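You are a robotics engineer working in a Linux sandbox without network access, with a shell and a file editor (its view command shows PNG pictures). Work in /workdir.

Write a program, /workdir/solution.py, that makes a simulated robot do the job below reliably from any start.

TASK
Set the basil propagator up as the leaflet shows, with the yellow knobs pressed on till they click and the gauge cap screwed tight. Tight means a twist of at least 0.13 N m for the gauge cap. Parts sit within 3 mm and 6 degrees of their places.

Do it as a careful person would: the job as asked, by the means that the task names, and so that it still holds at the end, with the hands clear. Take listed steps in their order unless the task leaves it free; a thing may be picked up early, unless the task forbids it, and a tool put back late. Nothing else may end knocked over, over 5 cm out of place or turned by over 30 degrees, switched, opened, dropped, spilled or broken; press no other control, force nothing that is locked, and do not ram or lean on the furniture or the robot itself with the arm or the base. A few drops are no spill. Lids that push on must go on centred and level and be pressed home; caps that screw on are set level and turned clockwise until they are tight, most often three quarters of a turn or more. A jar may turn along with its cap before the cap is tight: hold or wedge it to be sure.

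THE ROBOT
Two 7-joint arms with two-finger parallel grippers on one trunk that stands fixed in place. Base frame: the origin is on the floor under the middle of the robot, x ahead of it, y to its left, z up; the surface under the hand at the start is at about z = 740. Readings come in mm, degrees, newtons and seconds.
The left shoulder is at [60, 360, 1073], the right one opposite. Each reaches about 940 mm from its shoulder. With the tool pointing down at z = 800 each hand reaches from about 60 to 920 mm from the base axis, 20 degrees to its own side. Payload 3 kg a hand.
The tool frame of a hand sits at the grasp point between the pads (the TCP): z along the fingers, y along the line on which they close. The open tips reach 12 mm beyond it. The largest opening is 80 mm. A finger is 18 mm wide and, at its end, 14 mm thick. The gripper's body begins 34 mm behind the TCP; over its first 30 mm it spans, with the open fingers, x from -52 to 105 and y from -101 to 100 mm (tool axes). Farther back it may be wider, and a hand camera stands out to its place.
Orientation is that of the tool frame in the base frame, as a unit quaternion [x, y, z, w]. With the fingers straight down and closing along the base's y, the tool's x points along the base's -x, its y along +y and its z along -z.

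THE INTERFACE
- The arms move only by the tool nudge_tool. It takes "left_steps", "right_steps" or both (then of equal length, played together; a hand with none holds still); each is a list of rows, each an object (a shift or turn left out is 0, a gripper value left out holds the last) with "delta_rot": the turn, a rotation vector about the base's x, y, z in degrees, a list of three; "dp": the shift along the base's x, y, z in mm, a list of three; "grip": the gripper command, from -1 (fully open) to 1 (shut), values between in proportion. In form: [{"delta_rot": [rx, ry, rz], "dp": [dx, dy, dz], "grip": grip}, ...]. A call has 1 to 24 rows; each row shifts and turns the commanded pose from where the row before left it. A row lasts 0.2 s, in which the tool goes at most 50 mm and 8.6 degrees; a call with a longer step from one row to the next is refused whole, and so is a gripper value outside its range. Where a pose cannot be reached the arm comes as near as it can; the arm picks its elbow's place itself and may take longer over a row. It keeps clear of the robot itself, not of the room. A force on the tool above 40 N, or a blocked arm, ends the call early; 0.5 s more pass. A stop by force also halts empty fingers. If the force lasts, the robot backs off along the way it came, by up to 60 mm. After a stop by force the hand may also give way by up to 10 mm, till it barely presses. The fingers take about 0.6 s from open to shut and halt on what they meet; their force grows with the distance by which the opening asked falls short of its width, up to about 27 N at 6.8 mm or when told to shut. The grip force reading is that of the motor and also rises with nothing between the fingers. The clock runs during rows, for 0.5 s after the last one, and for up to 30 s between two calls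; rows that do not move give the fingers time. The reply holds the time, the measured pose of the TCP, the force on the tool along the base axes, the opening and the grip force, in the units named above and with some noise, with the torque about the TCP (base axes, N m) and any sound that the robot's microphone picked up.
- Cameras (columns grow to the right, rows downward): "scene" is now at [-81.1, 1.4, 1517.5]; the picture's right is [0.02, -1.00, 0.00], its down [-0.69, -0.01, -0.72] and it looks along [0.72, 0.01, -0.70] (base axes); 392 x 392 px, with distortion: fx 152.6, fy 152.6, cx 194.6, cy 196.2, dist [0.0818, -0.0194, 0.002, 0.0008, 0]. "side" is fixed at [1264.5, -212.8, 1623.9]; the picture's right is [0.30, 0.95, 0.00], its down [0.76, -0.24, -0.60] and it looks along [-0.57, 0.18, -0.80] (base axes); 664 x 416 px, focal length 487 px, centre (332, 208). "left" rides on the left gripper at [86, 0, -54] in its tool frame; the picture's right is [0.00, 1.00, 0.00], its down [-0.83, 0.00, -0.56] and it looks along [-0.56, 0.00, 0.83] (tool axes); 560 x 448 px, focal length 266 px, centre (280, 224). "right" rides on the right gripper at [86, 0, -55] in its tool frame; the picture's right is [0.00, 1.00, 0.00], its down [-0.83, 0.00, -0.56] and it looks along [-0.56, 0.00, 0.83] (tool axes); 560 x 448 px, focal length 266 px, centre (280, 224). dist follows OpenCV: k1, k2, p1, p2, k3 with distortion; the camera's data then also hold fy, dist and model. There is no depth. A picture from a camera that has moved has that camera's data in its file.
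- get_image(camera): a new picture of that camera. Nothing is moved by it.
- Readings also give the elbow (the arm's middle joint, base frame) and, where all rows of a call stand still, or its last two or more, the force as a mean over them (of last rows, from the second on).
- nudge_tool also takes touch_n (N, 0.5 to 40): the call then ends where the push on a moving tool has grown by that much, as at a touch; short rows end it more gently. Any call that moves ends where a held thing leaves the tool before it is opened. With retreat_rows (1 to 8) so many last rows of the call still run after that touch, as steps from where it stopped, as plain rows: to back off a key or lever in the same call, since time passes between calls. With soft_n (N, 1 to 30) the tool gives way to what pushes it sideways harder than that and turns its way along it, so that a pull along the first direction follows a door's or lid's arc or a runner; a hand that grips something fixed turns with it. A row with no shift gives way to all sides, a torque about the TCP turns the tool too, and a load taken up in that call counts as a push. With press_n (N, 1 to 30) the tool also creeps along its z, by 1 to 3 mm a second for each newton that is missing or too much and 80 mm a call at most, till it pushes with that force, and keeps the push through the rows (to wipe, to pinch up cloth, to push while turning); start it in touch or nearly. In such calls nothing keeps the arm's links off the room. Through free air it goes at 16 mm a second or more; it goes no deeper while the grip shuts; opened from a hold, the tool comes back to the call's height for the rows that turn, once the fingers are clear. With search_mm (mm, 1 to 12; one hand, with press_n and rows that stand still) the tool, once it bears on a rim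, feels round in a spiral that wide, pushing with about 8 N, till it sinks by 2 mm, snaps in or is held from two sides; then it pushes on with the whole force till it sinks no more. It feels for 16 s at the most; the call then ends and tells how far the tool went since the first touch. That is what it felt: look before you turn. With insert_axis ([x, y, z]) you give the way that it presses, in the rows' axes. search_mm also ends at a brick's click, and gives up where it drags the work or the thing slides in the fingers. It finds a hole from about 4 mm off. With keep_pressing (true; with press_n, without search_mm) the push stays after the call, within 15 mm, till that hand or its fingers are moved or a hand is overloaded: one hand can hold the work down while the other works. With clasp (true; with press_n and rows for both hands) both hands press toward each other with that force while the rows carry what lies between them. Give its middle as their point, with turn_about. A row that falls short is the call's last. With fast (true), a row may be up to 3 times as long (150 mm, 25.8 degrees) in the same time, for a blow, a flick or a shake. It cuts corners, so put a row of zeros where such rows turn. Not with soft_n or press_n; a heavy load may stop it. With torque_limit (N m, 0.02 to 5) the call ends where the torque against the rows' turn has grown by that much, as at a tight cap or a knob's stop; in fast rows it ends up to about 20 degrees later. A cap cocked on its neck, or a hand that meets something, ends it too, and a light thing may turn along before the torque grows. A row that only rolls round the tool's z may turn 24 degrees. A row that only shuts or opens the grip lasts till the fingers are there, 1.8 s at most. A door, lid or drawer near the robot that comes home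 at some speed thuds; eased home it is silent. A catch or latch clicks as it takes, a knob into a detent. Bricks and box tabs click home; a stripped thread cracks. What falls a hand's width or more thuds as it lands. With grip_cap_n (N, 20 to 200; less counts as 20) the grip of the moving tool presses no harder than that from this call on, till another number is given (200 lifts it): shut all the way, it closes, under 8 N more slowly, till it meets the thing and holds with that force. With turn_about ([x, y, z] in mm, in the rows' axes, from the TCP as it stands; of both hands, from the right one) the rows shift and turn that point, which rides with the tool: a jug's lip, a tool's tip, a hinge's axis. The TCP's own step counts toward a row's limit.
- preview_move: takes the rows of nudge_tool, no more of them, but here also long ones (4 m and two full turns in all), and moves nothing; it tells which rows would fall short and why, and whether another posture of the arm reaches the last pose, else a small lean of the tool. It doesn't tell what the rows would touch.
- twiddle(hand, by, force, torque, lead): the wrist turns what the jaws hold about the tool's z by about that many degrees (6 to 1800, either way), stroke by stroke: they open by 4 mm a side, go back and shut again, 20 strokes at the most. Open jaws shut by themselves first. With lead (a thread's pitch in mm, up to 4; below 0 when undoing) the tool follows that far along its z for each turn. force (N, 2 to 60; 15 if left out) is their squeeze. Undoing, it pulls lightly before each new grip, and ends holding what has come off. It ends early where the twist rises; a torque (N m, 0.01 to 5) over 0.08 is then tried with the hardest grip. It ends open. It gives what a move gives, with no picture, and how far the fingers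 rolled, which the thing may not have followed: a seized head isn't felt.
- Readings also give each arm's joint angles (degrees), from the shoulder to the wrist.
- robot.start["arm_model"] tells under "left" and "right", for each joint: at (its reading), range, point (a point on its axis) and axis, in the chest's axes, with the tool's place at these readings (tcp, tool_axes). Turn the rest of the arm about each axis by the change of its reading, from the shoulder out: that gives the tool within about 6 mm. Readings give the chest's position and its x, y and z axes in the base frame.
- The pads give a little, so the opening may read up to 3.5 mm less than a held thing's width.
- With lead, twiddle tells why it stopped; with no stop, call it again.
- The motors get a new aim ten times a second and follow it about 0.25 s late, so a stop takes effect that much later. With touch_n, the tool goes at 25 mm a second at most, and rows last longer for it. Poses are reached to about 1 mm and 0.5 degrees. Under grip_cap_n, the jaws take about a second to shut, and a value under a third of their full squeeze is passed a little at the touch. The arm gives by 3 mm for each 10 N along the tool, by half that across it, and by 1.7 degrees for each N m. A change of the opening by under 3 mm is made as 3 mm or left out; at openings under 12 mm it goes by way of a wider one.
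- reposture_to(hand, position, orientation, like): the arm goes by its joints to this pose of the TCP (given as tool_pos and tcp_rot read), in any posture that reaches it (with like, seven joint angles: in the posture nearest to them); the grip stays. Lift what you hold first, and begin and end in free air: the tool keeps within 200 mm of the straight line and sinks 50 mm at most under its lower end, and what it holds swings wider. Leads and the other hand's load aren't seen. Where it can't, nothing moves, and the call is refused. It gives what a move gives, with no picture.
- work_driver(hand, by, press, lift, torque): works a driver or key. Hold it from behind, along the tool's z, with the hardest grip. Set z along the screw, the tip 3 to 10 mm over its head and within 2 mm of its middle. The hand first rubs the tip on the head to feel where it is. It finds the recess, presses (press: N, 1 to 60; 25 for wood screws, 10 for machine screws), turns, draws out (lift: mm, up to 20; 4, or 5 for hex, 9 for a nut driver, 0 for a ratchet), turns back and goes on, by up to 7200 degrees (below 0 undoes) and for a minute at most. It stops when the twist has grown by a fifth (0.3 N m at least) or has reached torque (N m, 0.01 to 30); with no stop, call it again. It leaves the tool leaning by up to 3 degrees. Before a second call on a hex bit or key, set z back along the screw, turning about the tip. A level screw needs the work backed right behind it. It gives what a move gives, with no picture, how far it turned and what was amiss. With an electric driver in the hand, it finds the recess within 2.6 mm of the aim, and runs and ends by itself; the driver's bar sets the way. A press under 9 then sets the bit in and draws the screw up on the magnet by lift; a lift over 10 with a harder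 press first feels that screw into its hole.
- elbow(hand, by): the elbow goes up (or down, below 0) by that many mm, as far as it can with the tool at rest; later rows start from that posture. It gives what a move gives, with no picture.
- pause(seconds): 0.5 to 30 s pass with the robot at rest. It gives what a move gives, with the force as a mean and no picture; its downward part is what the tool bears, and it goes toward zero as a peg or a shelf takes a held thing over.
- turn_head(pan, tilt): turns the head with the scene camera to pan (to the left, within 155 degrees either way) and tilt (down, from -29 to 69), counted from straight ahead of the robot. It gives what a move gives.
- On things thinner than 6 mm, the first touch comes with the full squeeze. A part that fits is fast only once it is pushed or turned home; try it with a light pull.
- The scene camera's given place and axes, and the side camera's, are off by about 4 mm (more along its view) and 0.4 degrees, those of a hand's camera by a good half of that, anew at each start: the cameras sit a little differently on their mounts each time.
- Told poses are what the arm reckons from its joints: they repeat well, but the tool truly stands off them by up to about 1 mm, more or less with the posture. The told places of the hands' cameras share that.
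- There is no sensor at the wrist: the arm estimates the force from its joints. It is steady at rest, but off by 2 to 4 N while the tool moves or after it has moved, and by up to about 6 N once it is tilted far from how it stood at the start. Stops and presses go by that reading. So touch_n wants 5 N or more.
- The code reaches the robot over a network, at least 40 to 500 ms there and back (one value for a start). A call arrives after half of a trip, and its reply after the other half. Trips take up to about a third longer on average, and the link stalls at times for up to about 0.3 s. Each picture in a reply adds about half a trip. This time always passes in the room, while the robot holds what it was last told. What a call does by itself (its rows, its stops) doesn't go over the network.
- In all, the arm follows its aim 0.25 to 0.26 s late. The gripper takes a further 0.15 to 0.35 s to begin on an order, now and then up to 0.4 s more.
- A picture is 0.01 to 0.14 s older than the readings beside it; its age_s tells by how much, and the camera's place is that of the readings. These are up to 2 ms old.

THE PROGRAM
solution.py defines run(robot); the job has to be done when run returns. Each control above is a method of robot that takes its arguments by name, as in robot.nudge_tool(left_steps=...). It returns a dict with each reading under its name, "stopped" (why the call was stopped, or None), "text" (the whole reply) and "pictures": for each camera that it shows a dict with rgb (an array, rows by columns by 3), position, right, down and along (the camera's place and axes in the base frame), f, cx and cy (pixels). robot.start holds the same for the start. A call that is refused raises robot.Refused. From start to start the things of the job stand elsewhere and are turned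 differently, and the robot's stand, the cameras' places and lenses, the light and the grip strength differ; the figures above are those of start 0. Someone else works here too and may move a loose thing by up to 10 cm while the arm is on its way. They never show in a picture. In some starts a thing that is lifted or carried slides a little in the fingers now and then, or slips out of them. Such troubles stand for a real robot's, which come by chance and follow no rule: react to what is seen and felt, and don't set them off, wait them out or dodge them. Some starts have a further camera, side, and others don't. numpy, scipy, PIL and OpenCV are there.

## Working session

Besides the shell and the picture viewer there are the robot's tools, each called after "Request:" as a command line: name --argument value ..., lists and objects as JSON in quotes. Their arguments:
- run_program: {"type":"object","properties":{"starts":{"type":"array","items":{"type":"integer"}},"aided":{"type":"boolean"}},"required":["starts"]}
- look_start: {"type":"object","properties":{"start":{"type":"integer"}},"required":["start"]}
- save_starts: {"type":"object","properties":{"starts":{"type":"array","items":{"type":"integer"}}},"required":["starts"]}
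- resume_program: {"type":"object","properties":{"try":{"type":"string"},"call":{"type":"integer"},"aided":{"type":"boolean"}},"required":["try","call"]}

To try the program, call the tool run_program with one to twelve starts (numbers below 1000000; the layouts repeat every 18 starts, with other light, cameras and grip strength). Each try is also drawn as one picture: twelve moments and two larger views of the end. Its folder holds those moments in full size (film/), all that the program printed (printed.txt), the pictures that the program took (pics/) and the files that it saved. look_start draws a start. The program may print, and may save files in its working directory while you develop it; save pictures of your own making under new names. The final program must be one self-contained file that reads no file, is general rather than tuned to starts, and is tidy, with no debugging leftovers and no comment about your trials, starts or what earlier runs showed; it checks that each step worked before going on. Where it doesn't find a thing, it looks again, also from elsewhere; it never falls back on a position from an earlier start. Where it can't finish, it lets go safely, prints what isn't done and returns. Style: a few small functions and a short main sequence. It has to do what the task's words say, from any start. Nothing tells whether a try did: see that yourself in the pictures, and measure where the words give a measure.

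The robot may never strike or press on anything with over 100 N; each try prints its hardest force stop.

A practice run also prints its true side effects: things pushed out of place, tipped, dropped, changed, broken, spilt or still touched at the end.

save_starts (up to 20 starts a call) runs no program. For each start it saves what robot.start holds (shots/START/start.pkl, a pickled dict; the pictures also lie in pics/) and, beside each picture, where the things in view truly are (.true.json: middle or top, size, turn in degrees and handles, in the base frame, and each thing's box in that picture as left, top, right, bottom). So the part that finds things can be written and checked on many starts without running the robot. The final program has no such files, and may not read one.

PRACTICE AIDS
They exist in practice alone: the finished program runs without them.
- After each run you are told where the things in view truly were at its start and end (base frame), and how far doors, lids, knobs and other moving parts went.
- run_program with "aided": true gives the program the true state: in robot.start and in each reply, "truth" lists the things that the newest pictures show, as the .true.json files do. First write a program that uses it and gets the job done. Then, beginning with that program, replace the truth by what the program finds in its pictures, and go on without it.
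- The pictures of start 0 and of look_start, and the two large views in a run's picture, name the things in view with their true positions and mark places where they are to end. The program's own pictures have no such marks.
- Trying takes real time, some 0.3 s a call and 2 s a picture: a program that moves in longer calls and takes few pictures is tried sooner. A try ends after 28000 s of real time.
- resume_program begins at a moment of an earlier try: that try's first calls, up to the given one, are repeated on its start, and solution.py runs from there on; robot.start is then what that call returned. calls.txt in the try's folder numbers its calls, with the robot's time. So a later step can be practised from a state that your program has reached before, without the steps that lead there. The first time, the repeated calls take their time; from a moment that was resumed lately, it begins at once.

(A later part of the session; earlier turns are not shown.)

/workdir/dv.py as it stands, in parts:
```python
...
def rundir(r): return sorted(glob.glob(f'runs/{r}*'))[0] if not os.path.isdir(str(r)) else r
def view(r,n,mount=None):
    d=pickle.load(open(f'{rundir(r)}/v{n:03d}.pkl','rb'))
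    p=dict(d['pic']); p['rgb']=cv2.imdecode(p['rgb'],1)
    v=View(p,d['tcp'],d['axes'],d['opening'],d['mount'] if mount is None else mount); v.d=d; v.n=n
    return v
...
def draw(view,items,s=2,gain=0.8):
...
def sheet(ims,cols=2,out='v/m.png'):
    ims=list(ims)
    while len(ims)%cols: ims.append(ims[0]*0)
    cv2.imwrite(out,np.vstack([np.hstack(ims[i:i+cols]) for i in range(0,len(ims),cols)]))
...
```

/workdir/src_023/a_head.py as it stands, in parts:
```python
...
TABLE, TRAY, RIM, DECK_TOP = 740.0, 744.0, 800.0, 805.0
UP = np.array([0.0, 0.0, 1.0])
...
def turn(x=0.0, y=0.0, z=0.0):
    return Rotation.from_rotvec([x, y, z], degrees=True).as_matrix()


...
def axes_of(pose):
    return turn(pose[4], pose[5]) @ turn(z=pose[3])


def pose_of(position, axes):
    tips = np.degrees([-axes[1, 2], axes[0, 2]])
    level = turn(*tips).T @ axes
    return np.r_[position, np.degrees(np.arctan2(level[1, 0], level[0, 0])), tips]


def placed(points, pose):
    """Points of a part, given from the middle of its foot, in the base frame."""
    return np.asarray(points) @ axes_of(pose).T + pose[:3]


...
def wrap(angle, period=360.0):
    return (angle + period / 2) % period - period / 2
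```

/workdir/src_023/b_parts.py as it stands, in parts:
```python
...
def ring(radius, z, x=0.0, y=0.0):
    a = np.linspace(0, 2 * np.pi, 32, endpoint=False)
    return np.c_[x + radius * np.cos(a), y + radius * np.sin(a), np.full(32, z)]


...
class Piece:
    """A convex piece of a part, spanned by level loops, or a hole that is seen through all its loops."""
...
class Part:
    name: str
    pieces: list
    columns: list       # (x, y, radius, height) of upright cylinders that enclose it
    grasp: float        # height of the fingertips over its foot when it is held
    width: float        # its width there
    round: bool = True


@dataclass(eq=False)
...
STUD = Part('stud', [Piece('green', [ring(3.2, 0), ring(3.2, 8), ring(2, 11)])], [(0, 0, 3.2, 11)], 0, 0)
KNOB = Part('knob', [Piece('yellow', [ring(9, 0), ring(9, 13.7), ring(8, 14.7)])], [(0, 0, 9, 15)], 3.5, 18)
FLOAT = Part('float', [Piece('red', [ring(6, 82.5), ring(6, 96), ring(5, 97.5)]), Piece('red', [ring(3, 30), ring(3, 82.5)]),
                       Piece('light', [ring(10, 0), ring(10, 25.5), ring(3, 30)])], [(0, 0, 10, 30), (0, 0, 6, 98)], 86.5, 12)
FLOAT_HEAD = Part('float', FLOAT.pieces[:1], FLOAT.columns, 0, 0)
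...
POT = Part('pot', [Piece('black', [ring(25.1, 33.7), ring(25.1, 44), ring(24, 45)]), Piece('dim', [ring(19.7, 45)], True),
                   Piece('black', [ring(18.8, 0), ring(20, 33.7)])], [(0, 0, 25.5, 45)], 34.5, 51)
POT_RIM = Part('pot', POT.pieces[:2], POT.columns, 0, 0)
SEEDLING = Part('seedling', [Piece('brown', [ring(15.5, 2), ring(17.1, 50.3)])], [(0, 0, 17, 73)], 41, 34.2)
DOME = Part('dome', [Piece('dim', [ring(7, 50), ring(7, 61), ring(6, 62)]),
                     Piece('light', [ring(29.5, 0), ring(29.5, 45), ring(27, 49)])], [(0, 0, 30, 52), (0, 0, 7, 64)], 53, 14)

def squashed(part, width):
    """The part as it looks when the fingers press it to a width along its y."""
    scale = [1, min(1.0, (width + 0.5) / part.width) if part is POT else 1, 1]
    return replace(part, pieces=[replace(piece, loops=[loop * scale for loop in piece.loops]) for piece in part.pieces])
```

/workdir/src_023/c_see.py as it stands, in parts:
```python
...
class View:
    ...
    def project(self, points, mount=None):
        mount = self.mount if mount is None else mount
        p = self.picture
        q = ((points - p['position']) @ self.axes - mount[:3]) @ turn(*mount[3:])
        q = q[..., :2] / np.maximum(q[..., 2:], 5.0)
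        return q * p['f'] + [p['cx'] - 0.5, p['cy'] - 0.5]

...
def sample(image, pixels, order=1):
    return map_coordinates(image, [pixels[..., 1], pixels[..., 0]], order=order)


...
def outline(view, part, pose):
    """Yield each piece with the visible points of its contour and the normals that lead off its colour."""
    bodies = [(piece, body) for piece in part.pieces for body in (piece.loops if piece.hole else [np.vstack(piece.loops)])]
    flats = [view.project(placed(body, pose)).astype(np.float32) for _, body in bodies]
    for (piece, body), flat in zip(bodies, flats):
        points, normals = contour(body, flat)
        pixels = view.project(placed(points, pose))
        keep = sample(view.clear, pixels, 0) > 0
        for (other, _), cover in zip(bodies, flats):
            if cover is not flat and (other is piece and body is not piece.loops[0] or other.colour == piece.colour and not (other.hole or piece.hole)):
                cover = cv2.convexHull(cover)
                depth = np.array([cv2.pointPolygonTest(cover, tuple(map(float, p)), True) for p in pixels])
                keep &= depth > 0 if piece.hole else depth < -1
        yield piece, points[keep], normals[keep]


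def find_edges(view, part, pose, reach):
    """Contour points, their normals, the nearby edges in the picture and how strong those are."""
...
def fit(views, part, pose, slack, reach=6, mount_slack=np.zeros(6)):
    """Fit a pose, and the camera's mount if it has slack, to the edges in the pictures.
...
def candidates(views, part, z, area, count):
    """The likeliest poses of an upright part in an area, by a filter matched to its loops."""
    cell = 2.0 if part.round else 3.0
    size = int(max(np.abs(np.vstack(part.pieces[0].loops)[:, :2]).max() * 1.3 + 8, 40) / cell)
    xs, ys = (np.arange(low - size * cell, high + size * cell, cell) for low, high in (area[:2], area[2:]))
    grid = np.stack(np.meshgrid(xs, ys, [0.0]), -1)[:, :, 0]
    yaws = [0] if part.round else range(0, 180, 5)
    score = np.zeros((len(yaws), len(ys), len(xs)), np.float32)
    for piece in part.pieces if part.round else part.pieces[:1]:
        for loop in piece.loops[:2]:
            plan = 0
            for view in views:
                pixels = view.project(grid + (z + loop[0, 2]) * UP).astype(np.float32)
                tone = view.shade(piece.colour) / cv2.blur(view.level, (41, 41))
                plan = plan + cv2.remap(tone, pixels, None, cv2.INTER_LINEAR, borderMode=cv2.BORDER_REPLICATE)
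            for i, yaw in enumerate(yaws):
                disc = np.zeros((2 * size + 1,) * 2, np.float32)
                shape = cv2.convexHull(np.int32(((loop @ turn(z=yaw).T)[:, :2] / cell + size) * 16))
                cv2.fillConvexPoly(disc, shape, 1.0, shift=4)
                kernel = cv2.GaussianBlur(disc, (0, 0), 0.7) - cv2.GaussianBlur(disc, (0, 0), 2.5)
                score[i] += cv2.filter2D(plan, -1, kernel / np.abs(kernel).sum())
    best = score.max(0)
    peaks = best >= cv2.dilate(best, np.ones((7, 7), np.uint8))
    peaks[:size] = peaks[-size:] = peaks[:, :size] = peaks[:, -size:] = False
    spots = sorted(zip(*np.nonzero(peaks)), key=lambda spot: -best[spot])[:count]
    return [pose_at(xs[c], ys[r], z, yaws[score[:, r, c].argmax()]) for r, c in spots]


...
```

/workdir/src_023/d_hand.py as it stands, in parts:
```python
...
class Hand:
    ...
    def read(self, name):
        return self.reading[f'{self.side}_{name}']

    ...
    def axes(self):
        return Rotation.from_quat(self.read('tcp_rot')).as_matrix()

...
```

```bash
cd /workdir; cat src/f_steps.py src/z_dev.py; cat dv.py last.py st.py lg.sh
```

```text
# ---------------------------------------------------------------- the steps

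def slide_tank(job, hand, tank, goal):
    """Take the tank by a long wall and slide it over the table to a pose."""
    options = []
    for side, end, flip in product((90, -90), (90, -90), (90, -90)):
        normal, middle = tank[3] + side, hand.heading(tank)
        swing, yaw = wrap(goal[3] + end - normal), middle + 45 + wrap(normal + flip - middle - 45)
        wall = tank[:3] + turn(z=normal) @ TANK_WALL
        twist = max(abs(y - middle - 20) for y in (yaw, yaw + swing))
        stretch = max(0, 15 - hand.spare_reach(wall + 60 * UP, tool_axes(yaw, 0)))
        options.append((twist + abs(swing) + 20 * stretch, normal, swing, yaw))
    _, normal, swing, yaw = min(options)
    wall = tank[:3] + turn(z=normal) @ TANK_WALL
    hand.open_to(36)
    hand.travel(wall + 60 * UP, yaw, 0.0)
    pose, match = fit([hand.look()], TANK, tank, FLAT, 10)
    require(match > 0.3 and apart(pose, tank) < 10, 'the tank is not where it was seen')
    require(not hand.move(wall, step=15, touch_n=10), 'the fingers do not get round the wall of the tank')
    hand.open_to(0)
    require(1 < hand.opening < 6, 'the fingers did not close on the wall of the tank')
    shares = np.linspace(0, 1, int(max(abs(swing) / 3, apart(tank, goal) / 8)) + 3)[1:]
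    hand.follow([(tank[:3] + s * (goal - tank)[:3] + turn(z=normal + s * swing) @ TANK_WALL + 0.5 * UP,
                  tool_axes(yaw + s * swing, 0)) for s in shares])
    hand.yaw = hand.bearing()[0]
    hand.open_to(20)
    let_go(hand)


def place_tank(job, hand):
    """Bring the tank between the trays, where both arms reach all over it; returns its pose."""
    for _ in range(5):
        views = survey(hand)
        take_stock(job, hand, views)
        tank, match = detect([views[0], hand.look_from((540, -80, 1020), 0, 5)], TANK, TABLE, (520, 940, -240, 160))[0]
        near = min([job.tray[0] - 82] + [t.pose[0] + 28 for t in job.loose if t.part is POT])
        goal = pose_at(max(near, job.tray[0] - 135), job.tray[1] - 288, TABLE, 90)
        if match > 0.4 and apart(tank, goal) < 12 and abs(wrap(tank[3] - goal[3], 180)) < 6:
            hand.retire()
            return tank
        if match > 0.4:
            attempt(slide_tank, job, hand, tank, goal)
    raise Trouble('the tank could not be brought to its place')


def find_deck(views):
    """The deck's pose; it may lie on its tray, on the tank or aslant on either."""
    area = (540, 900, -160, 440)
    best = fit(views, DECK, detect(views[:1], DECK, TRAY, area)[0][0], FREE)
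    if best[1] < 0.55:
        starts = [pose + [0, 0, 0, 0, *tips] for z in (755, 780, 805) for pose in candidates(views[:1], DECK, z, area, 2)
                  for tips in product((-15, 0, 15), repeat=2)]
        rough = sorted((fit(views, DECK, pose, [20, 20, 20, 10, 10, 10], 20) for pose in starts), key=lambda f: -f[1])
        best = max((fit(views, DECK, pose, [9, 9, 9, 5, 5, 5], 12) for pose, _ in rough[:6]), key=lambda f: f[1])
    require(best[1] > 0.3, 'the deck is not to be found')
    return best[0]


def tilt_of(pose):
    return float(np.hypot(pose[4], pose[5]))


def take_deck(job, hand, deck):
    """Grip the deck by its neck, with the tool in line with the neck."""
    yaw = lean = 0.0
    if tilt_of(deck) > 3:
        away = np.degrees(np.arctan2(deck[4], -deck[5]))
        yaw = wrap(away + 40, 180) - 40
        lean = tilt_of(deck) * np.cos(np.radians(yaw - away))
    neck = -tool_axes(yaw, lean)[:, 2]
    hand.open_to(50)
    hand.travel(deck[:3] + 90 * neck, yaw, lean, height=max(TRAVEL, deck[2] + 130))
    deck, match = fit([hand.look()], DECK, deck, FREE, 10)
    require(match > 0.5, 'the deck is not where it was seen')
    point = placed((0, 0, DECK.grasp + 12), deck)
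    hand.settle(point + 25 * neck)
    hand.lower(point, 10)
    grip(hand, DECK, deck)
    hand.check_load()


def fit_deck(job, hand, deck):
    """Set the deck on the studs of the tank; one that does not lie flat is first put back on its tray."""
    if tilt_of(deck) > 2 or deck[2] > TRAY + 9:
        take_deck(job, hand, deck)
        return put_down(job, hand)
    if not hand.mount.any():
        deck = calibrate(hand, pose_at(*deck[:2], TRAY, deck[3]))
    hand.retire()
    tank = place_tank(job, job.right)
    tank, match = fit(circle_over(hand, tank, 190, (30, -70)), TANK, tank, [6, 6, 0, 3, 0, 0], 10)
    require(match > 0.3, 'the tank is not where it was seen')
    take_deck(job, hand, deck)
    seat = pose_at(*tank[:2], RIM, tank[3])
    set_deck(hand, seat)
    deck, match = fit([hand.look()], DECK, seat, FREE)
    require(match > 0.5 and abs(deck[2] - RIM) < 2.5 and tilt_of(deck) < 1 and apart(deck, seat) < 5, 'the deck is not down on its studs')
    job.deck = pose_at(*deck[:2], RIM, deck[3])


def mount_deck(job):
    hand = job.left
    for _ in range(7):
        views = survey(hand)
        deck = find_deck(views)
        if job.tray is None:
            yaw = wrap(deck[3] + 90, 180)
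            job.tray = pose_at(*(deck[:3] + turn(z=yaw) @ (58, 0, 0))[:2], TRAY, yaw)
            take_stock(job, hand, views)
            job.fixed = [Thing(HOLDER, t.pose) for t in job.loose if t.part is FLOAT]
        attempt(fit_deck, job, hand, deck)
        if job.deck is not None:
            return
    raise Trouble('the deck could not be set on the tank')


def fit_parts(job, hand):
    """Fit this hand's parts, kind after kind, the farthest seat first."""
    job.deck = at_deck(lambda *_: calibrate(hand, job.deck, job.on_deck()), job, hand)
    take_stock(job, hand, survey(hand))
    for part in STOCK[hand.side]:
        for offset in sorted(SEATS[part], key=lambda o: -apart(job.seat(o), hand.shoulder)):
            install(job, hand, part, offset)
    hand.retire()


def give_up(job, trouble):
    """Let go safely and tell what is left to do."""
    for hand in (job.left, job.right):
        with suppress(Trouble):
            free_hand(job, hand)
            hand.retire()
    left = ['the deck'] * (job.deck is None) + [f'{len(job.missing(part))} x {part.name}' for part in SEATS if job.missing(part)]
    print(f'Stopped: {trouble}. Not fitted: {", ".join(left)}.')


def run(robot):
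    job = Job(robot)
    try:
        mount_deck(job)
        fit_parts(job, job.left)
        fit_parts(job, job.right)
        print('The propagator is set up.')
    except (Trouble, robot.Refused) as trouble:
        give_up(job, trouble)
# ---------------------------------------------------------------- dev only
import pickle as _pk, time as _time
np.set_printoptions(precision=1, suppress=True, linewidth=200)
_LOG = open('log.txt', 'w', buffering=1)
_N = [0, 0]
def log(*a):
    print(*a, file=_LOG)
_look = Hand.look
def _look2(self):
    v = _look(self)
    _N[0] += 1
    v.n = _N[0]
    v.drawn = []
    pic = {k: x for k, x in v.picture.items()}
    ok, pic['rgb'] = cv2.imencode('.png', pic['rgb'])
    _pk.dump(dict(pic=pic, tcp=self.tcp, axes=self.axes, opening=self.opening, mount=self.mount.copy(), side=self.side), open(f'v{v.n:03d}.pkl', 'wb'))
    log(f'  look {v.n} {self.side} tcp {self.tcp} yaw {self.yaw:.0f} lean {self.lean:.0f} w {self.opening}')
    return v
Hand.look = _look2
_fit, _detect = fit, detect
_quiet = [False]
_FITS = open('fits.pkl', 'wb')
def fit(views, part, pose, slack, *a, **k):
    r = _fit(views, part, pose, slack, *a, **k)
    if not _quiet[0]:
        log(f'  fit {part.name} v{[v.n for v in views]} -> {r[0]} d {r[0]-pose} m {r[1]:.2f}', views[0].mount.round(2).tolist() if 'mount_slack' in k else '')
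        _pk.dump(([v.n for v in views], part.name, pose, r[0], r[1], views[0].mount.copy()), _FITS); _FITS.flush()
    return r
def detect(views, part, *a, **k):
    _quiet[0] = True
    r = _detect(views, part, *a, **k)
    _quiet[0] = False
    log(f'  detect {part.name} v{[v.n for v in views]}', [(p[:4].round().tolist(), round(m, 2)) for p, m in r[:6]])
    return r
class _Robot:
    def __init__(s, r):
        s._r = r; s.start = r.start; s.Refused = r.Refused; s.n = 0
    def __getattr__(s, name):
        f = getattr(s._r, name)
        def g(*a, **k):
            s.n += 1
            rep = f(*a, **k)
            if name == 'get_image':
                if 'truth' in rep:
                    _pk.dump(rep['truth'], open(f't{_N[0]+1:03d}.pkl', 'wb'))
                return rep
            if name == 'pause' and k.get('seconds') == 0.6: return rep
            h = k.get('hand') or ('left' if 'left_steps' in k else 'right')
            rows = k.get(h + '_steps', [])
            o = {x: y for x, y in k.items() if not x.endswith('_steps') and x != 'hand'}
            extra = [l for l in rep['text'].split('\n') if not any(l.startswith(x) for x in ('left', 'right', 'clock', 'chest', 'head', 'stops so far'))]
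            log(f"#{s.n} {rep.get('clock')} {name[:5]} {h[0]} n{len(rows)} {o or ''} {rep.get(h+'_tool_pos')} F {rep.get(h+'_force')} Tz {rep.get(h+'_torque')[2]} w {rep.get(h+'_gripper_width')}", '|'.join(extra)[:400])
            return rep
        return g
_run = run
def run(robot):
    try:
        _run(_Robot(robot))
    except Exception:
        import traceback
        log(traceback.format_exc()); print('CRASH', traceback.format_exc().splitlines()[-1][:200])
        for c in ('scene', 'left', 'right'): robot.get_image(camera=c)
import glob,pickle,sys,os
from core import *
import core
np.set_printoptions(precision=1,suppress=True,linewidth=170)
def rundir(r): return sorted(glob.glob(f'runs/{r}*'))[0] if not os.path.isdir(str(r)) else r
def view(r,n,mount=None):
    d=pickle.load(open(f'{rundir(r)}/v{n:03d}.pkl','rb'))
    p=dict(d['pic']); p['rgb']=cv2.imdecode(p['rgb'],1)
    v=View(p,d['tcp'],d['axes'],d['opening'],d['mount'] if mount is None else mount); v.d=d; v.n=n
    return v
def fits(r):
    f=open(f'{rundir(r)}/fits.pkl','rb'); out=[]
    while True:
        try: out.append(pickle.load(f))
        except EOFError: return out
def truth(r,n):
    return pickle.load(open(f'{rundir(r)}/t{n:03d}.pkl','rb'))
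PARTS={x.name:x for k,x in list(vars(core).items())[::-1] if isinstance(x,Part)}; PARTS['pot rim']=POT_RIM
def draw(view,items,s=2,gain=0.8):
    im=cv2.resize((255*(view.picture['rgb'][:,:,::-1]/255.)**gain).astype(np.uint8),None,fx=s,fy=s,interpolation=cv2.INTER_CUBIC)
    for part,pose in items:
        P,N,E,W=find_edges(view,part,pose,2)
        for q,e,w in zip(view.project(placed(P,pose)),E,W):
            ok=w>0.5 and np.linalg.norm(q-e)<1
            cv2.circle(im,tuple(np.int32((q+.5)*s)),1,(0,255,0) if ok else (0,0,255),-1)
    im=im[::-1,::-1].copy()
    cv2.putText(im,str(getattr(view,'n','')),(5,25),0,0.8,(0,0,255),2)
    return im
def sheet(ims,cols=2,out='v/m.png'):
    ims=list(ims)
    while len(ims)%cols: ims.append(ims[0]*0)
    cv2.imwrite(out,np.vstack([np.hstack(ims[i:i+cols]) for i in range(0,len(ims),cols)]))
if __name__=='__main__':
    r=sys.argv[1]; cols=int(sys.argv[2]); s=float(sys.argv[3]); F=fits(r); ims=[]
    for a in sys.argv[4:]:
        n=int(a.rstrip('r')); mine=[f for f in F if n in f[0]]
        last={}
        for f in mine: last[(f[1],tuple((f[3][:2]/20).round()))]=f
        v=view(r,n,mine[-1][5] if mine else None)
        ims.append(draw(v,[] if a.endswith('r') else [(PARTS[f[1]],f[3]) for f in last.values() if f[1] in PARTS],s))
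    sheet(ims,cols)
from dv import *
ims=[]
for r in sys.argv[1:]:
    n=max(int(os.path.basename(f)[1:4]) for f in glob.glob(rundir(r)+'/v*.pkl'))
    ims+=[draw(view(r,k),[],1) for k in (n-1,n)]
sheet(ims,4)
import sys,glob,re
# per run: slides, troubles, force stops
for f in sorted(sum((glob.glob(f'runs/{a}*/log.txt') for a in sys.argv[1:]),[])):
    print('==',f.split('/')[1]); cur='deck'; n=0
    for l in open(f):
        if l.startswith('INSTALL'): cur=l.split()[1]; n+=1
        if l.startswith('in hand'):
            v=[float(x) for x in re.findall(r'-?\d+\.?\d*(?:e-?\d+)?',l)]
            if max(map(abs,v[:3]))>2.6 or v[-1]<0.45: print('  ',n,cur,re.sub(' +',' ',l.strip()))
        if re.match(r'TROUBLE|NOT SEATED \[|push on top|Traceback',l): print('  ',n,cur,l.strip()[:150])
        if l.startswith('#') and re.search('passed its limit|blocked',l): print('  ',n,cur,l.strip()[:330])
#!/bin/sh
# lg.sh run from to : condensed log
sed -n "/$2/,/${3:-NEVERMATCH}/p" runs/$1*/log.txt | grep -v -E '^#.*\] Tz [-0-9.]+ w [0-9.]+ $' | grep -v '^  look' | sed -e 's/stopped in row [0-9]* ([a-z]* hand): the force on the tool changed.*/TOUCH/' -e 's/np.float64(\([-0-9]*\.[0-9]\)[0-9]*)/\1/g' -e 's/  */ /g' -e 's/ 0\. 0\. 0\. *\]/]/g' -e "s/{'touch_n': 6}//" -e 's/nudge //' | cut -c1-${4:-190}
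```

```bash
cd /workdir; ls runs | tail -30; python3 last.py 023_start221 023_start226 023_start231 023_start223
```

```text
018_start212
019_start216
019_start217
019_start218
019_start220
019_start222
019_start224
020_start217
020_start218
021_start216
021_start217
021_start218
022_start216
022_start221
022_start223
023_start219
023_start221
023_start223
023_start225
023_start226
023_start227
023_start228
023_start229
023_start230
023_start231
023_start232
023_start233
024_start231
025_start231
026_start231
```

View /workdir/v/m.png

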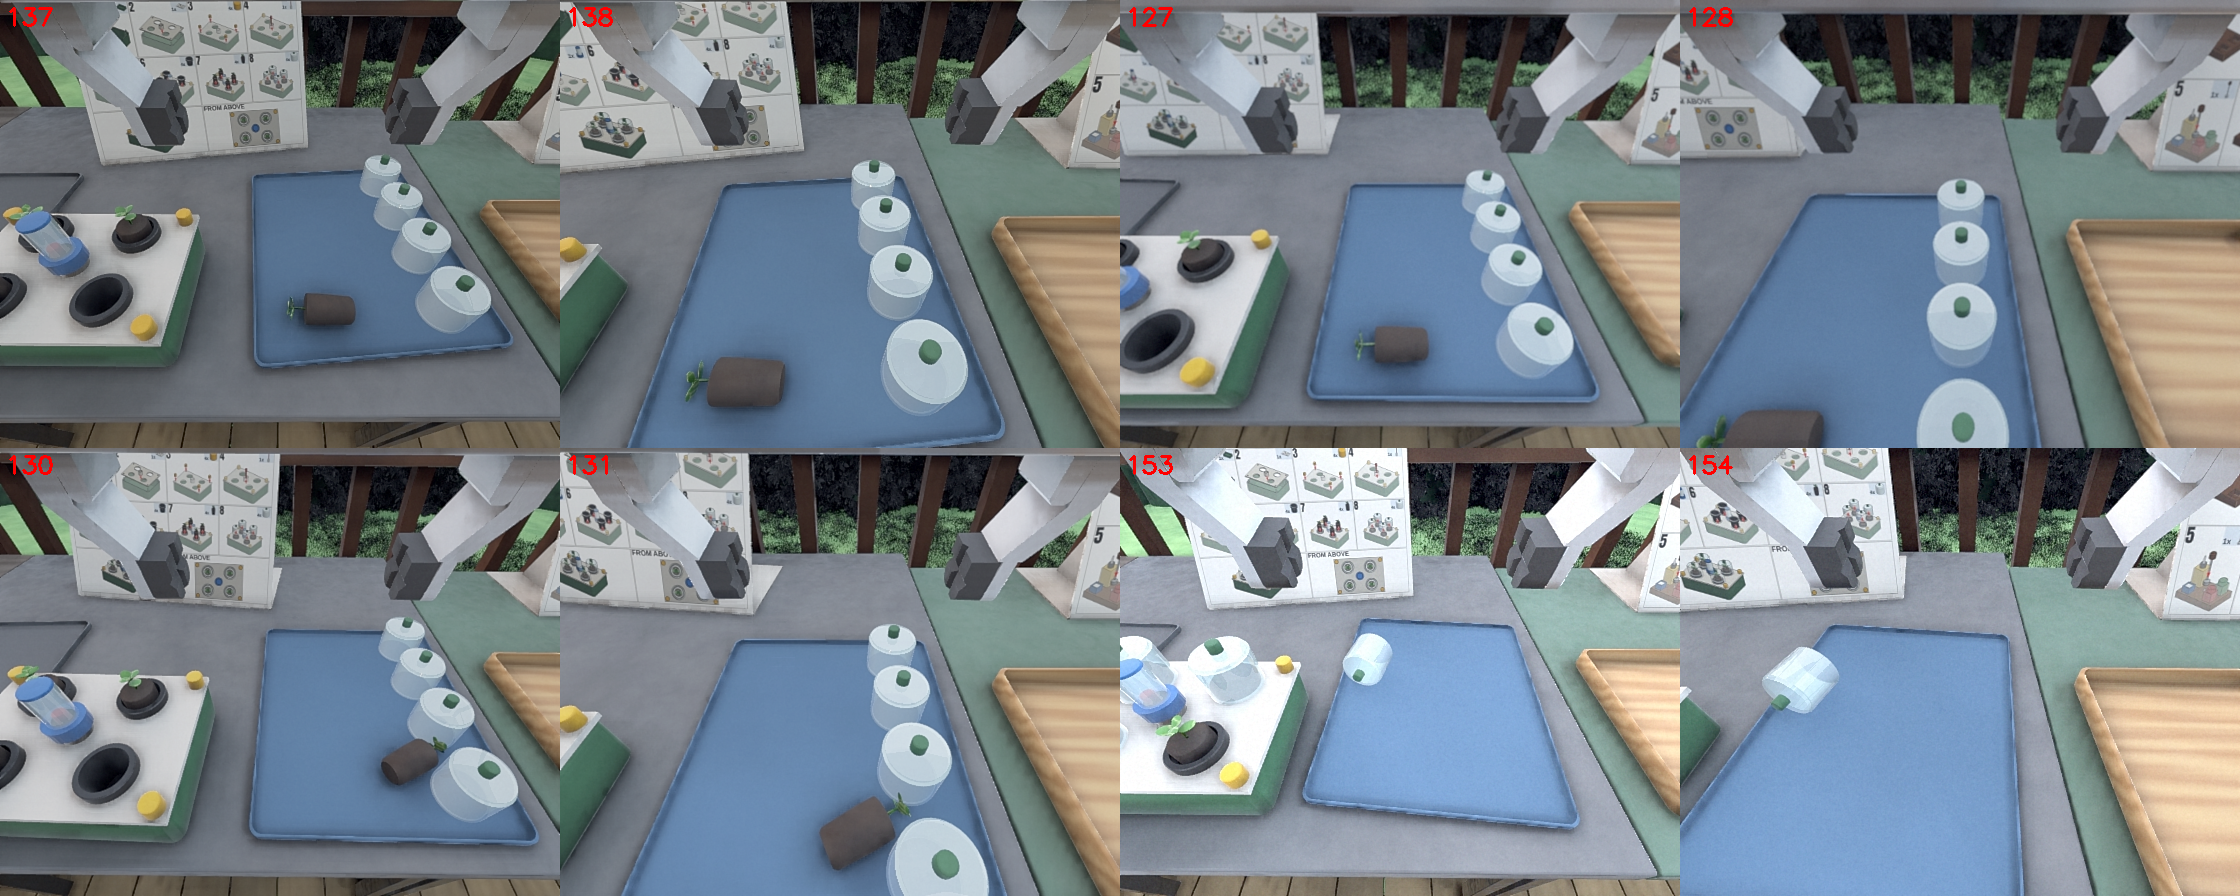

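View /workdir/start0/pics/000_side.png

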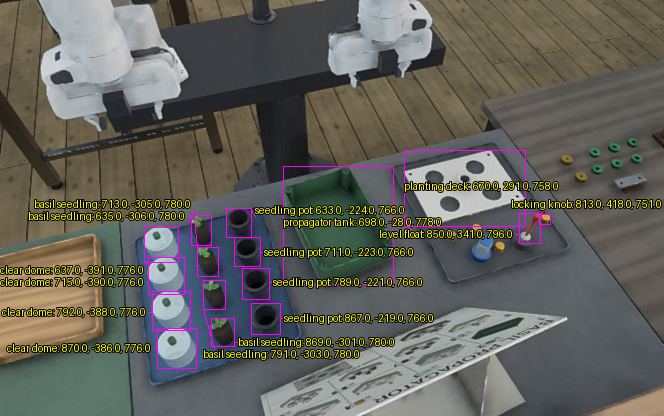

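```bash
cd /workdir; python3 - <<'EOF'
import re
def sub(path, old, new, n=1):
    s=open(path).read()
    assert s.count(old)>=1, (path, old)
    s=s.replace(old,new) if n==0 else s.replace(old,new,n)
    open(path,'w').write(s)
# head
sub('src/a_head.py','''def pose_of(position, axes):
    tips = np.degrees([-axes[1, 2], axes[0, 2]])
    level = turn(*tips).T @ axes
    return np.r_[position, np.degrees(np.arctan2(level[1, 0], level[0, 0])), tips]
''','''def direction(vector):
    return float(np.degrees(np.arctan2(vector[1], vector[0])))


def tipped(tilt, heading):
    """The tips about x and y that tilt the top of a part toward a heading."""
    return tilt * turn(z=heading)[:2, 1]


def pose_of(position, axes):
    top = axes[:, 2]
    tips = tipped(direction((top[2], np.hypot(top[0], top[1]))), direction(top))
    return np.r_[position, direction(turn(*tips).T @ axes[:, 0]), tips]


def tilt_of(pose):
    return abs(wrap(np.hypot(pose[4], pose[5])))
''')
sub('src/f_steps.py','''def tilt_of(pose):
    return float(np.hypot(pose[4], pose[5]))


''','')
# parts
sub('src/b_parts.py','''    round: bool = True

''','''    rests: tuple = (0,)     # tilts at which it can rest on a flat floor
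    round: bool = True

''')
sub('src/b_parts.py','''KNOB = Part('knob', [Piece('yellow', [ring(9, 0), ring(9, 13.7), ring(8, 14.7)])], [(0, 0, 9, 15)], 3.5, 18)''',
'''KNOB = Part('knob', [Piece('yellow', [ring(9, 0), ring(9, 13.7), ring(8, 14.7)]), Piece('dim', [ring(3.4, 0)], True)],
            [(0, 0, 9, 15)], 3.5, 18, (0, 90, 180))''')
sub('src/b_parts.py','86.5, 12)','86.5, 12, (0, 93))')
sub('src/b_parts.py','35, 28)','35, 28, (0, 98, 180))')
sub('src/b_parts.py','34.5, 51)','34.5, 51, (0, 79, 180))')
sub('src/b_parts.py','41, 34.2)','41, 34.2, (0, 88))')
sub('src/b_parts.py','53, 14)','53, 14, (0, 90, 149))')
sub('src/b_parts.py','''def squashed(''','''def lowest(part, pose):
    return placed(np.vstack([loop for piece in part.pieces for loop in piece.loops]), pose)[:, 2].min()


def squashed(''')
# see
sub('src/c_see.py','''    bodies = [(piece, body) for piece in part.pieces for body in (piece.loops if piece.hole else [np.vstack(piece.loops)])]
''','''    eye = (view.picture['position'] - pose[:3]) @ axes_of(pose)[:, 2]
    pieces = [p for p in part.pieces if not p.hole or (eye > p.loops[0][0, 2]) == (p.loops[0][0, 2] > 0)]
    bodies = [(piece, body) for piece in pieces for body in (piece.loops if piece.hole else [np.vstack(piece.loops)])]
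''')
sub('src/c_see.py','''    peaks[:size] = peaks[-size:] = peaks[:, :size] = peaks[:, -size:] = False
''','''    peaks &= sum(sample(view.clear, view.project(grid + z * UP), 0) for view in views) > 0
    peaks[:size] = peaks[-size:] = peaks[:, :size] = peaks[:, -size:] = False
''')
s=open('src/c_see.py').read().rstrip('\n')+'''


def guesses(view, part, area, floor):
    """Every way in which a part may rest on a floor with a piece of it at a blot of that piece's colour."""
    eye = np.asarray(view.picture['position'])
    for piece in (piece for piece in part.pieces if not piece.hole):
        body = np.vstack(piece.loops)
        blot = replace(part, pieces=[Piece(piece.colour, [ring(body[:, 0].max(), 0)])])
        for spot, tilt in product(candidates([view], blot, floor + part.width / 2, area, 4), part.rests):
            for heading in range(0, 360, 20) if tilt % 180 else [0]:
                pose = np.r_[0, 0, 0, 0, tipped(tilt, heading)]
                pose[2] = floor - lowest(part, pose)
                middle, ray = placed(body.mean(0), pose), spot[:3] - eye
                pose[:2] = (eye + ray * (middle[2] - eye[2]) / ray[2] - middle)[:2]
                yield pose


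def locate(views, part, area, floor):
    """The best match (pose, share) for a part that stands or lies in an area, whichever way up."""
    def evidence(pose, share=None):
        weight = np.concatenate([find_edges(view, part, pose, 4)[3] for view in views] + [[0]])
        return (weight.mean() if share is None else share) * np.sqrt(len(weight))

    starts = sorted((pose for view in views[:2] for pose in guesses(view, part, area, floor)), key=evidence)[-16:]
    fits = [fit(views, part, pose, [6, 6, 3, 0, 8, 8], 8) for pose in starts]
    return max(fits, key=lambda f: evidence(*f), default=(None, 0.0))

'''
open('src/c_see.py','w').write(s+'\n')
EOF
./build.sh; cat > t_loc.py <<'EOF'
from dv import *
import time
ims=[]
for r,part in (('023_start221',SEEDLING),('023_start226',SEEDLING),('023_start231',SEEDLING),('023_start223',DOME)):
    n=max(int(os.path.basename(f)[1:4]) for f in glob.glob(rundir(r)+'/v*.pkl'))
    for ks in ((n-1,),(n,),):
        vs=[view(r,k) for k in ks]
        t=time.time(); pose,m=locate(vs,part,(520,950,-600,-130),TRAY)
        print(r,ks,pose,round(m,2),'tilt',round(tilt_of(pose)),'low',round(lowest(part,pose),1),round(time.time()-t,1),'s')
        ims.append(draw(vs[0],[(part,pose)],1))
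sheet(ims,4)
EOF
python3 t_loc.py; nproc
```

```text
023_start221 (137,) [ 614.9 -326.4  759.9    0.   -79.5   -4. ] 1.0 tilt 80 low 745.0 0.2 s
023_start221 (138,) [ 614.6 -331.3  760.3    0.   -85.8    0.7] 0.73 tilt 86 low 745.0 0.2 s
023_start226 (127,) [ 582.4 -277.9  759.     0.   -76.5   -8.1] 0.99 tilt 77 low 744.4 0.2 s
023_start226 (128,) [ 582.5 -231.1  764.6    0.    80.6   -6. ] 0.99 tilt 81 low 749.6 0.2 s
023_start231 (130,) [ 602.9 -364.   762.9    0.    80.1   39.5] 0.95 tilt 89 low 746.4 0.2 s
023_start231 (131,) [ 605.4 -364.7  762.9    0.    73.4   33.7] 0.75 tilt 81 low 747.9 0.2 s
023_start223 (153,) [ 785.9 -208.1  773.     0.   -25.6  -85.6] 0.97 tilt 89 low 743.7 0.4 s
023_start223 (154,) [ 784.9 -210.2  775.     0.   -26.1  -85.1] 0.88 tilt 89 low 745.6 0.5 s
2
```

View /workdir/v/m.png

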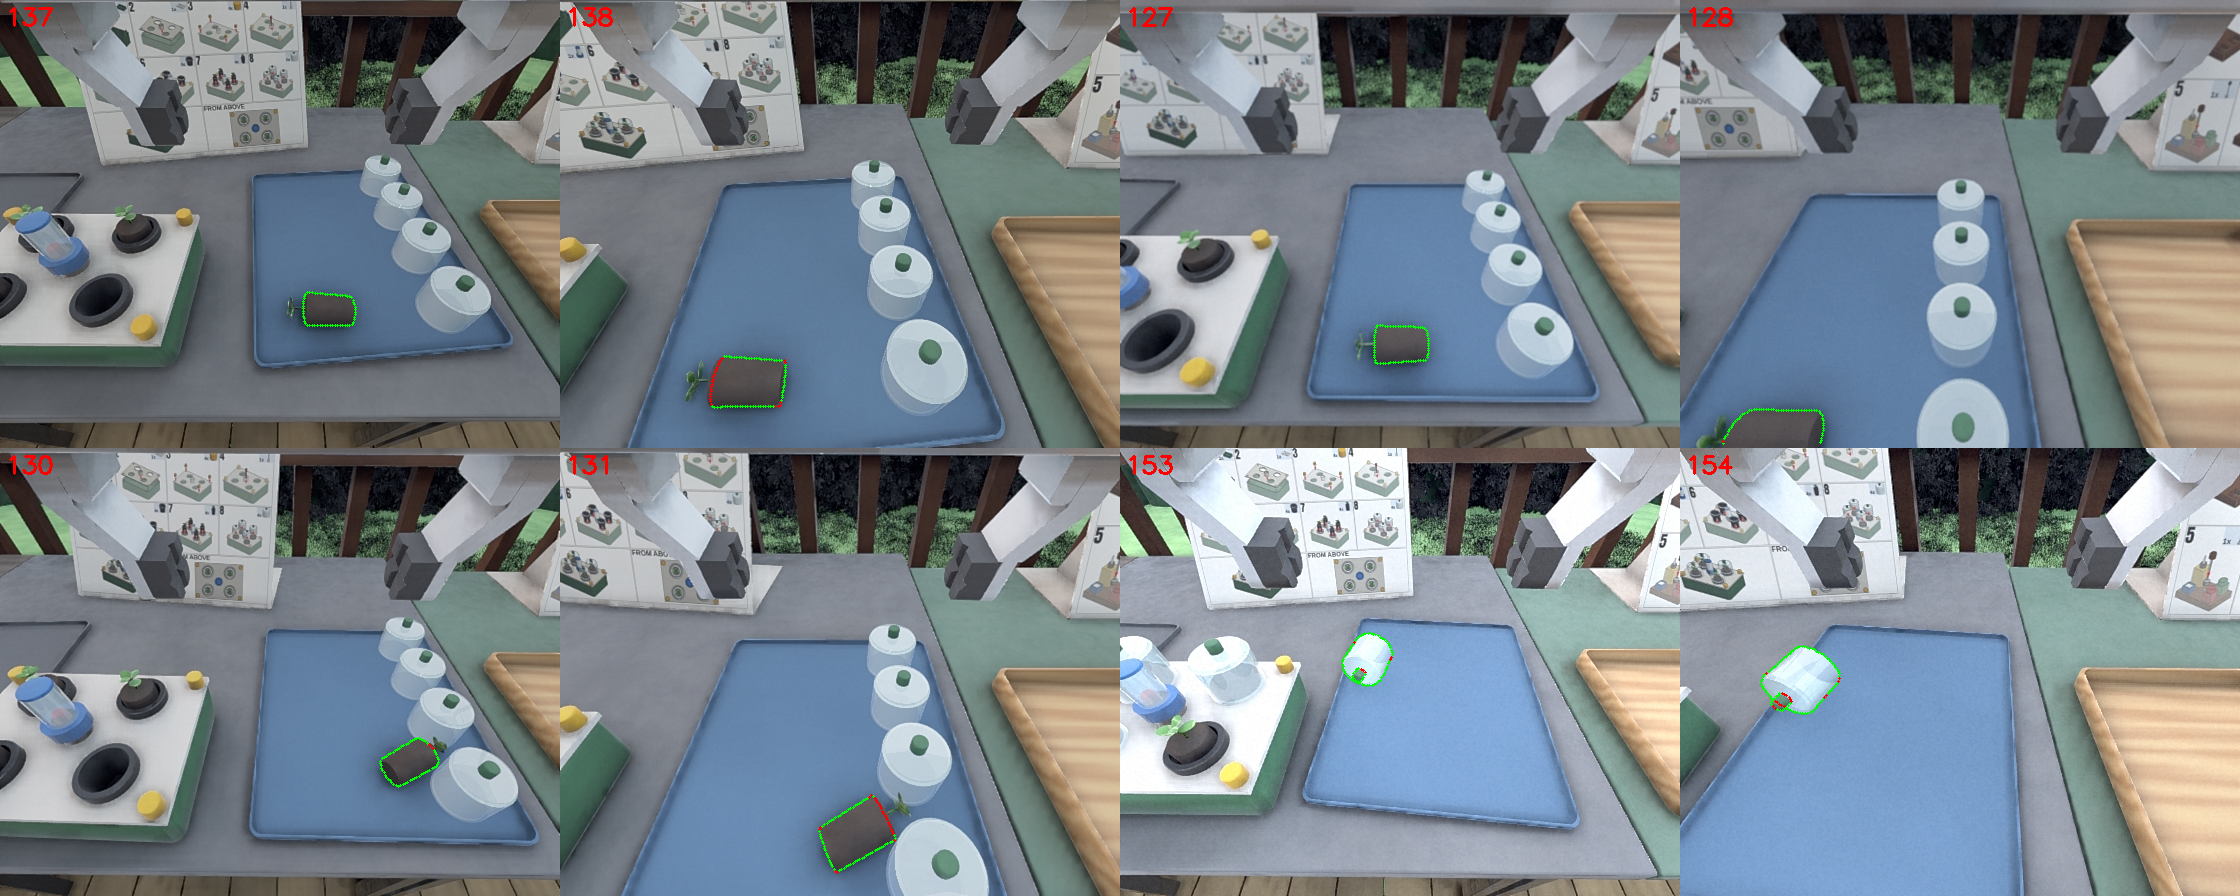

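```bash
cd /workdir; cat > t_zoom.py <<'EOF'
from dv import *
ims=[]
for r,ks in (('023_start221',(137,138)),('023_start231',(130,131))):
    vs=[view(r,k) for k in ks]
    pose,m=locate(vs,SEEDLING,(520,950,-600,-130),TRAY)
    print(pose,m,tilt_of(pose),lowest(SEEDLING,pose))
    for v in vs:
        s=7
        im=draw(v,[(SEEDLING,pose)],s)
        c=(v.project(placed((0,0,35),pose))+.5)*s
        c=np.int32([im.shape[1]-c[0],im.shape[0]-c[1]])
        im=np.pad(im,((500,500),(500,500),(0,0)))
        ims.append(im[c[1]+150:c[1]+850,c[0]+50:c[0]+950])
sheet(ims,2)
EOF
python3 t_zoom.py
```

```text
[ 617.7 -325.2  750.6    0.   -59.8   -8.9] 0.6133333444595337 60.4531360471442 738.1588915170171
[ 628.1 -412.1  760.5    0.   -75.4  -37.7] 0.5739641785621643 84.29026133330649 745.3640752253285
```

View /workdir/v/m.png

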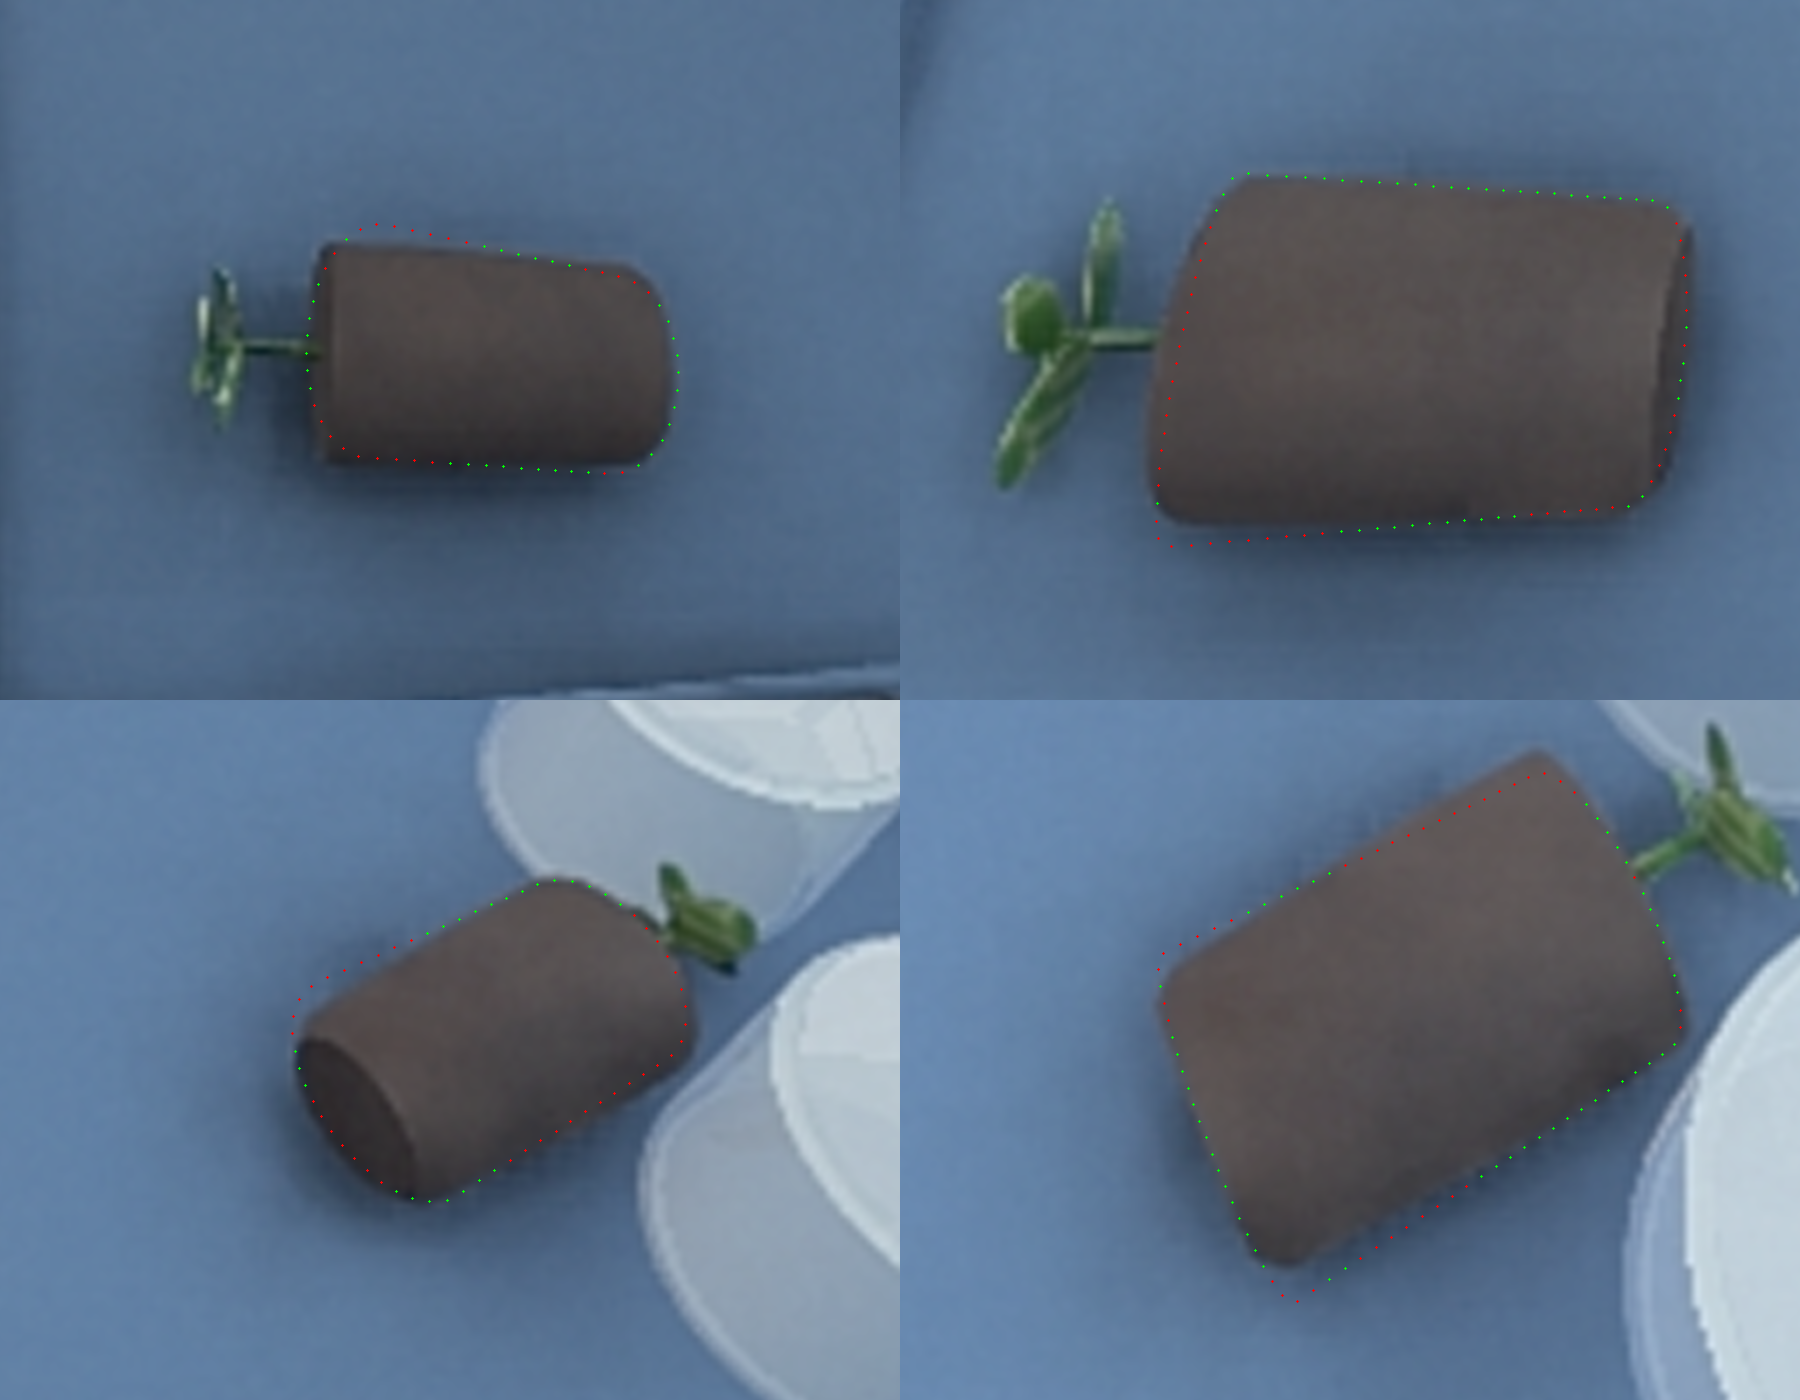

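```bash
cd /workdir; cat > t_sh.py <<'EOF'
from dv import *
sets=[]
for r,ks,p in (('023_start221',(137,138),[614.9,-329,759.5,0,-88,-1]),('023_start231',(130,131),[603.9,-364,759.5,0,79,38]),('023_start226',(127,128),[582,-281,759.5,0,-88,-4])):
    sets.append(([view(r,k) for k in ks],np.array(p,float)))
res=[]
for r0,r1,L in product((14.5,15,15.5,16),(16.5,17,17.5),(49,50,51,52)):
    P=replace(SEEDLING,pieces=[Piece('brown',[ring(r0,0),ring(r1,L)])])
    fs=[fit(vs,P,p,[6,6,2,0,2,2],8) for vs,p in sets]
    res.append((np.mean([f[1] for f in fs]),r0,r1,L,[(round(f[1],2),round(tilt_of(f[0])),round(lowest(P,f[0]),1)) for f in fs]))
for x in sorted(res,reverse=True)[:10]: print(x)
EOF
python3 t_sh.py | sed 's/np.float64//g'; grep -i -A8 '"basil seedling"' shots/100/pics/000_right.true.json | head -30
```

```text
((0.8824109236399332), 14.5, 16.5, 49, [(0.96, 89, (743.8)), (0.72, 91, (745.0)), (0.97, 90, (742.5))])
((0.8555998007456461), 15, 16.5, 50, [(0.91, 88, (743.6)), (0.7, 87, (745.8)), (0.96, 90, (742.4))])
((0.8414552211761475), 15, 17, 50, [(0.89, 89, (742.9)), (0.68, 87, (745.5)), (0.96, 90, (741.8))])
((0.8302494883537292), 15.5, 16.5, 50, [(0.89, 88, (743.0)), (0.68, 86, (745.0)), (0.92, 90, (742.7))])
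((0.8265946904818217), 14.5, 17.5, 50, [(0.85, 89, (741.9)), (0.68, 91, (743.0)), (0.95, 90, (740.6))])
((0.8231018781661987), 14.5, 17, 49, [(0.87, 89, (743.1)), (0.69, 91, (743.8)), (0.91, 91, (741.6))])
((0.8216627836227417), 15.5, 17, 51, [(0.88, 88, (742.2)), (0.65, 87, (744.7)), (0.94, 89, (741.8))])
((0.8215248982111613), 15, 17.5, 51, [(0.86, 88, (741.9)), (0.67, 90, (743.5)), (0.93, 90, (740.8))])
((0.8169325192769369), 14.5, 17, 50, [(0.85, 89, (742.7)), (0.64, 90, (744.1)), (0.96, 90, (741.5))])
((0.8140955766042074), 15.5, 17.5, 51, [(0.87, 88, (741.9)), (0.65, 87, (744.4)), (0.92, 90, (740.9))])grep: shots/100/pics/000_right.true.json: No such file or directory
```

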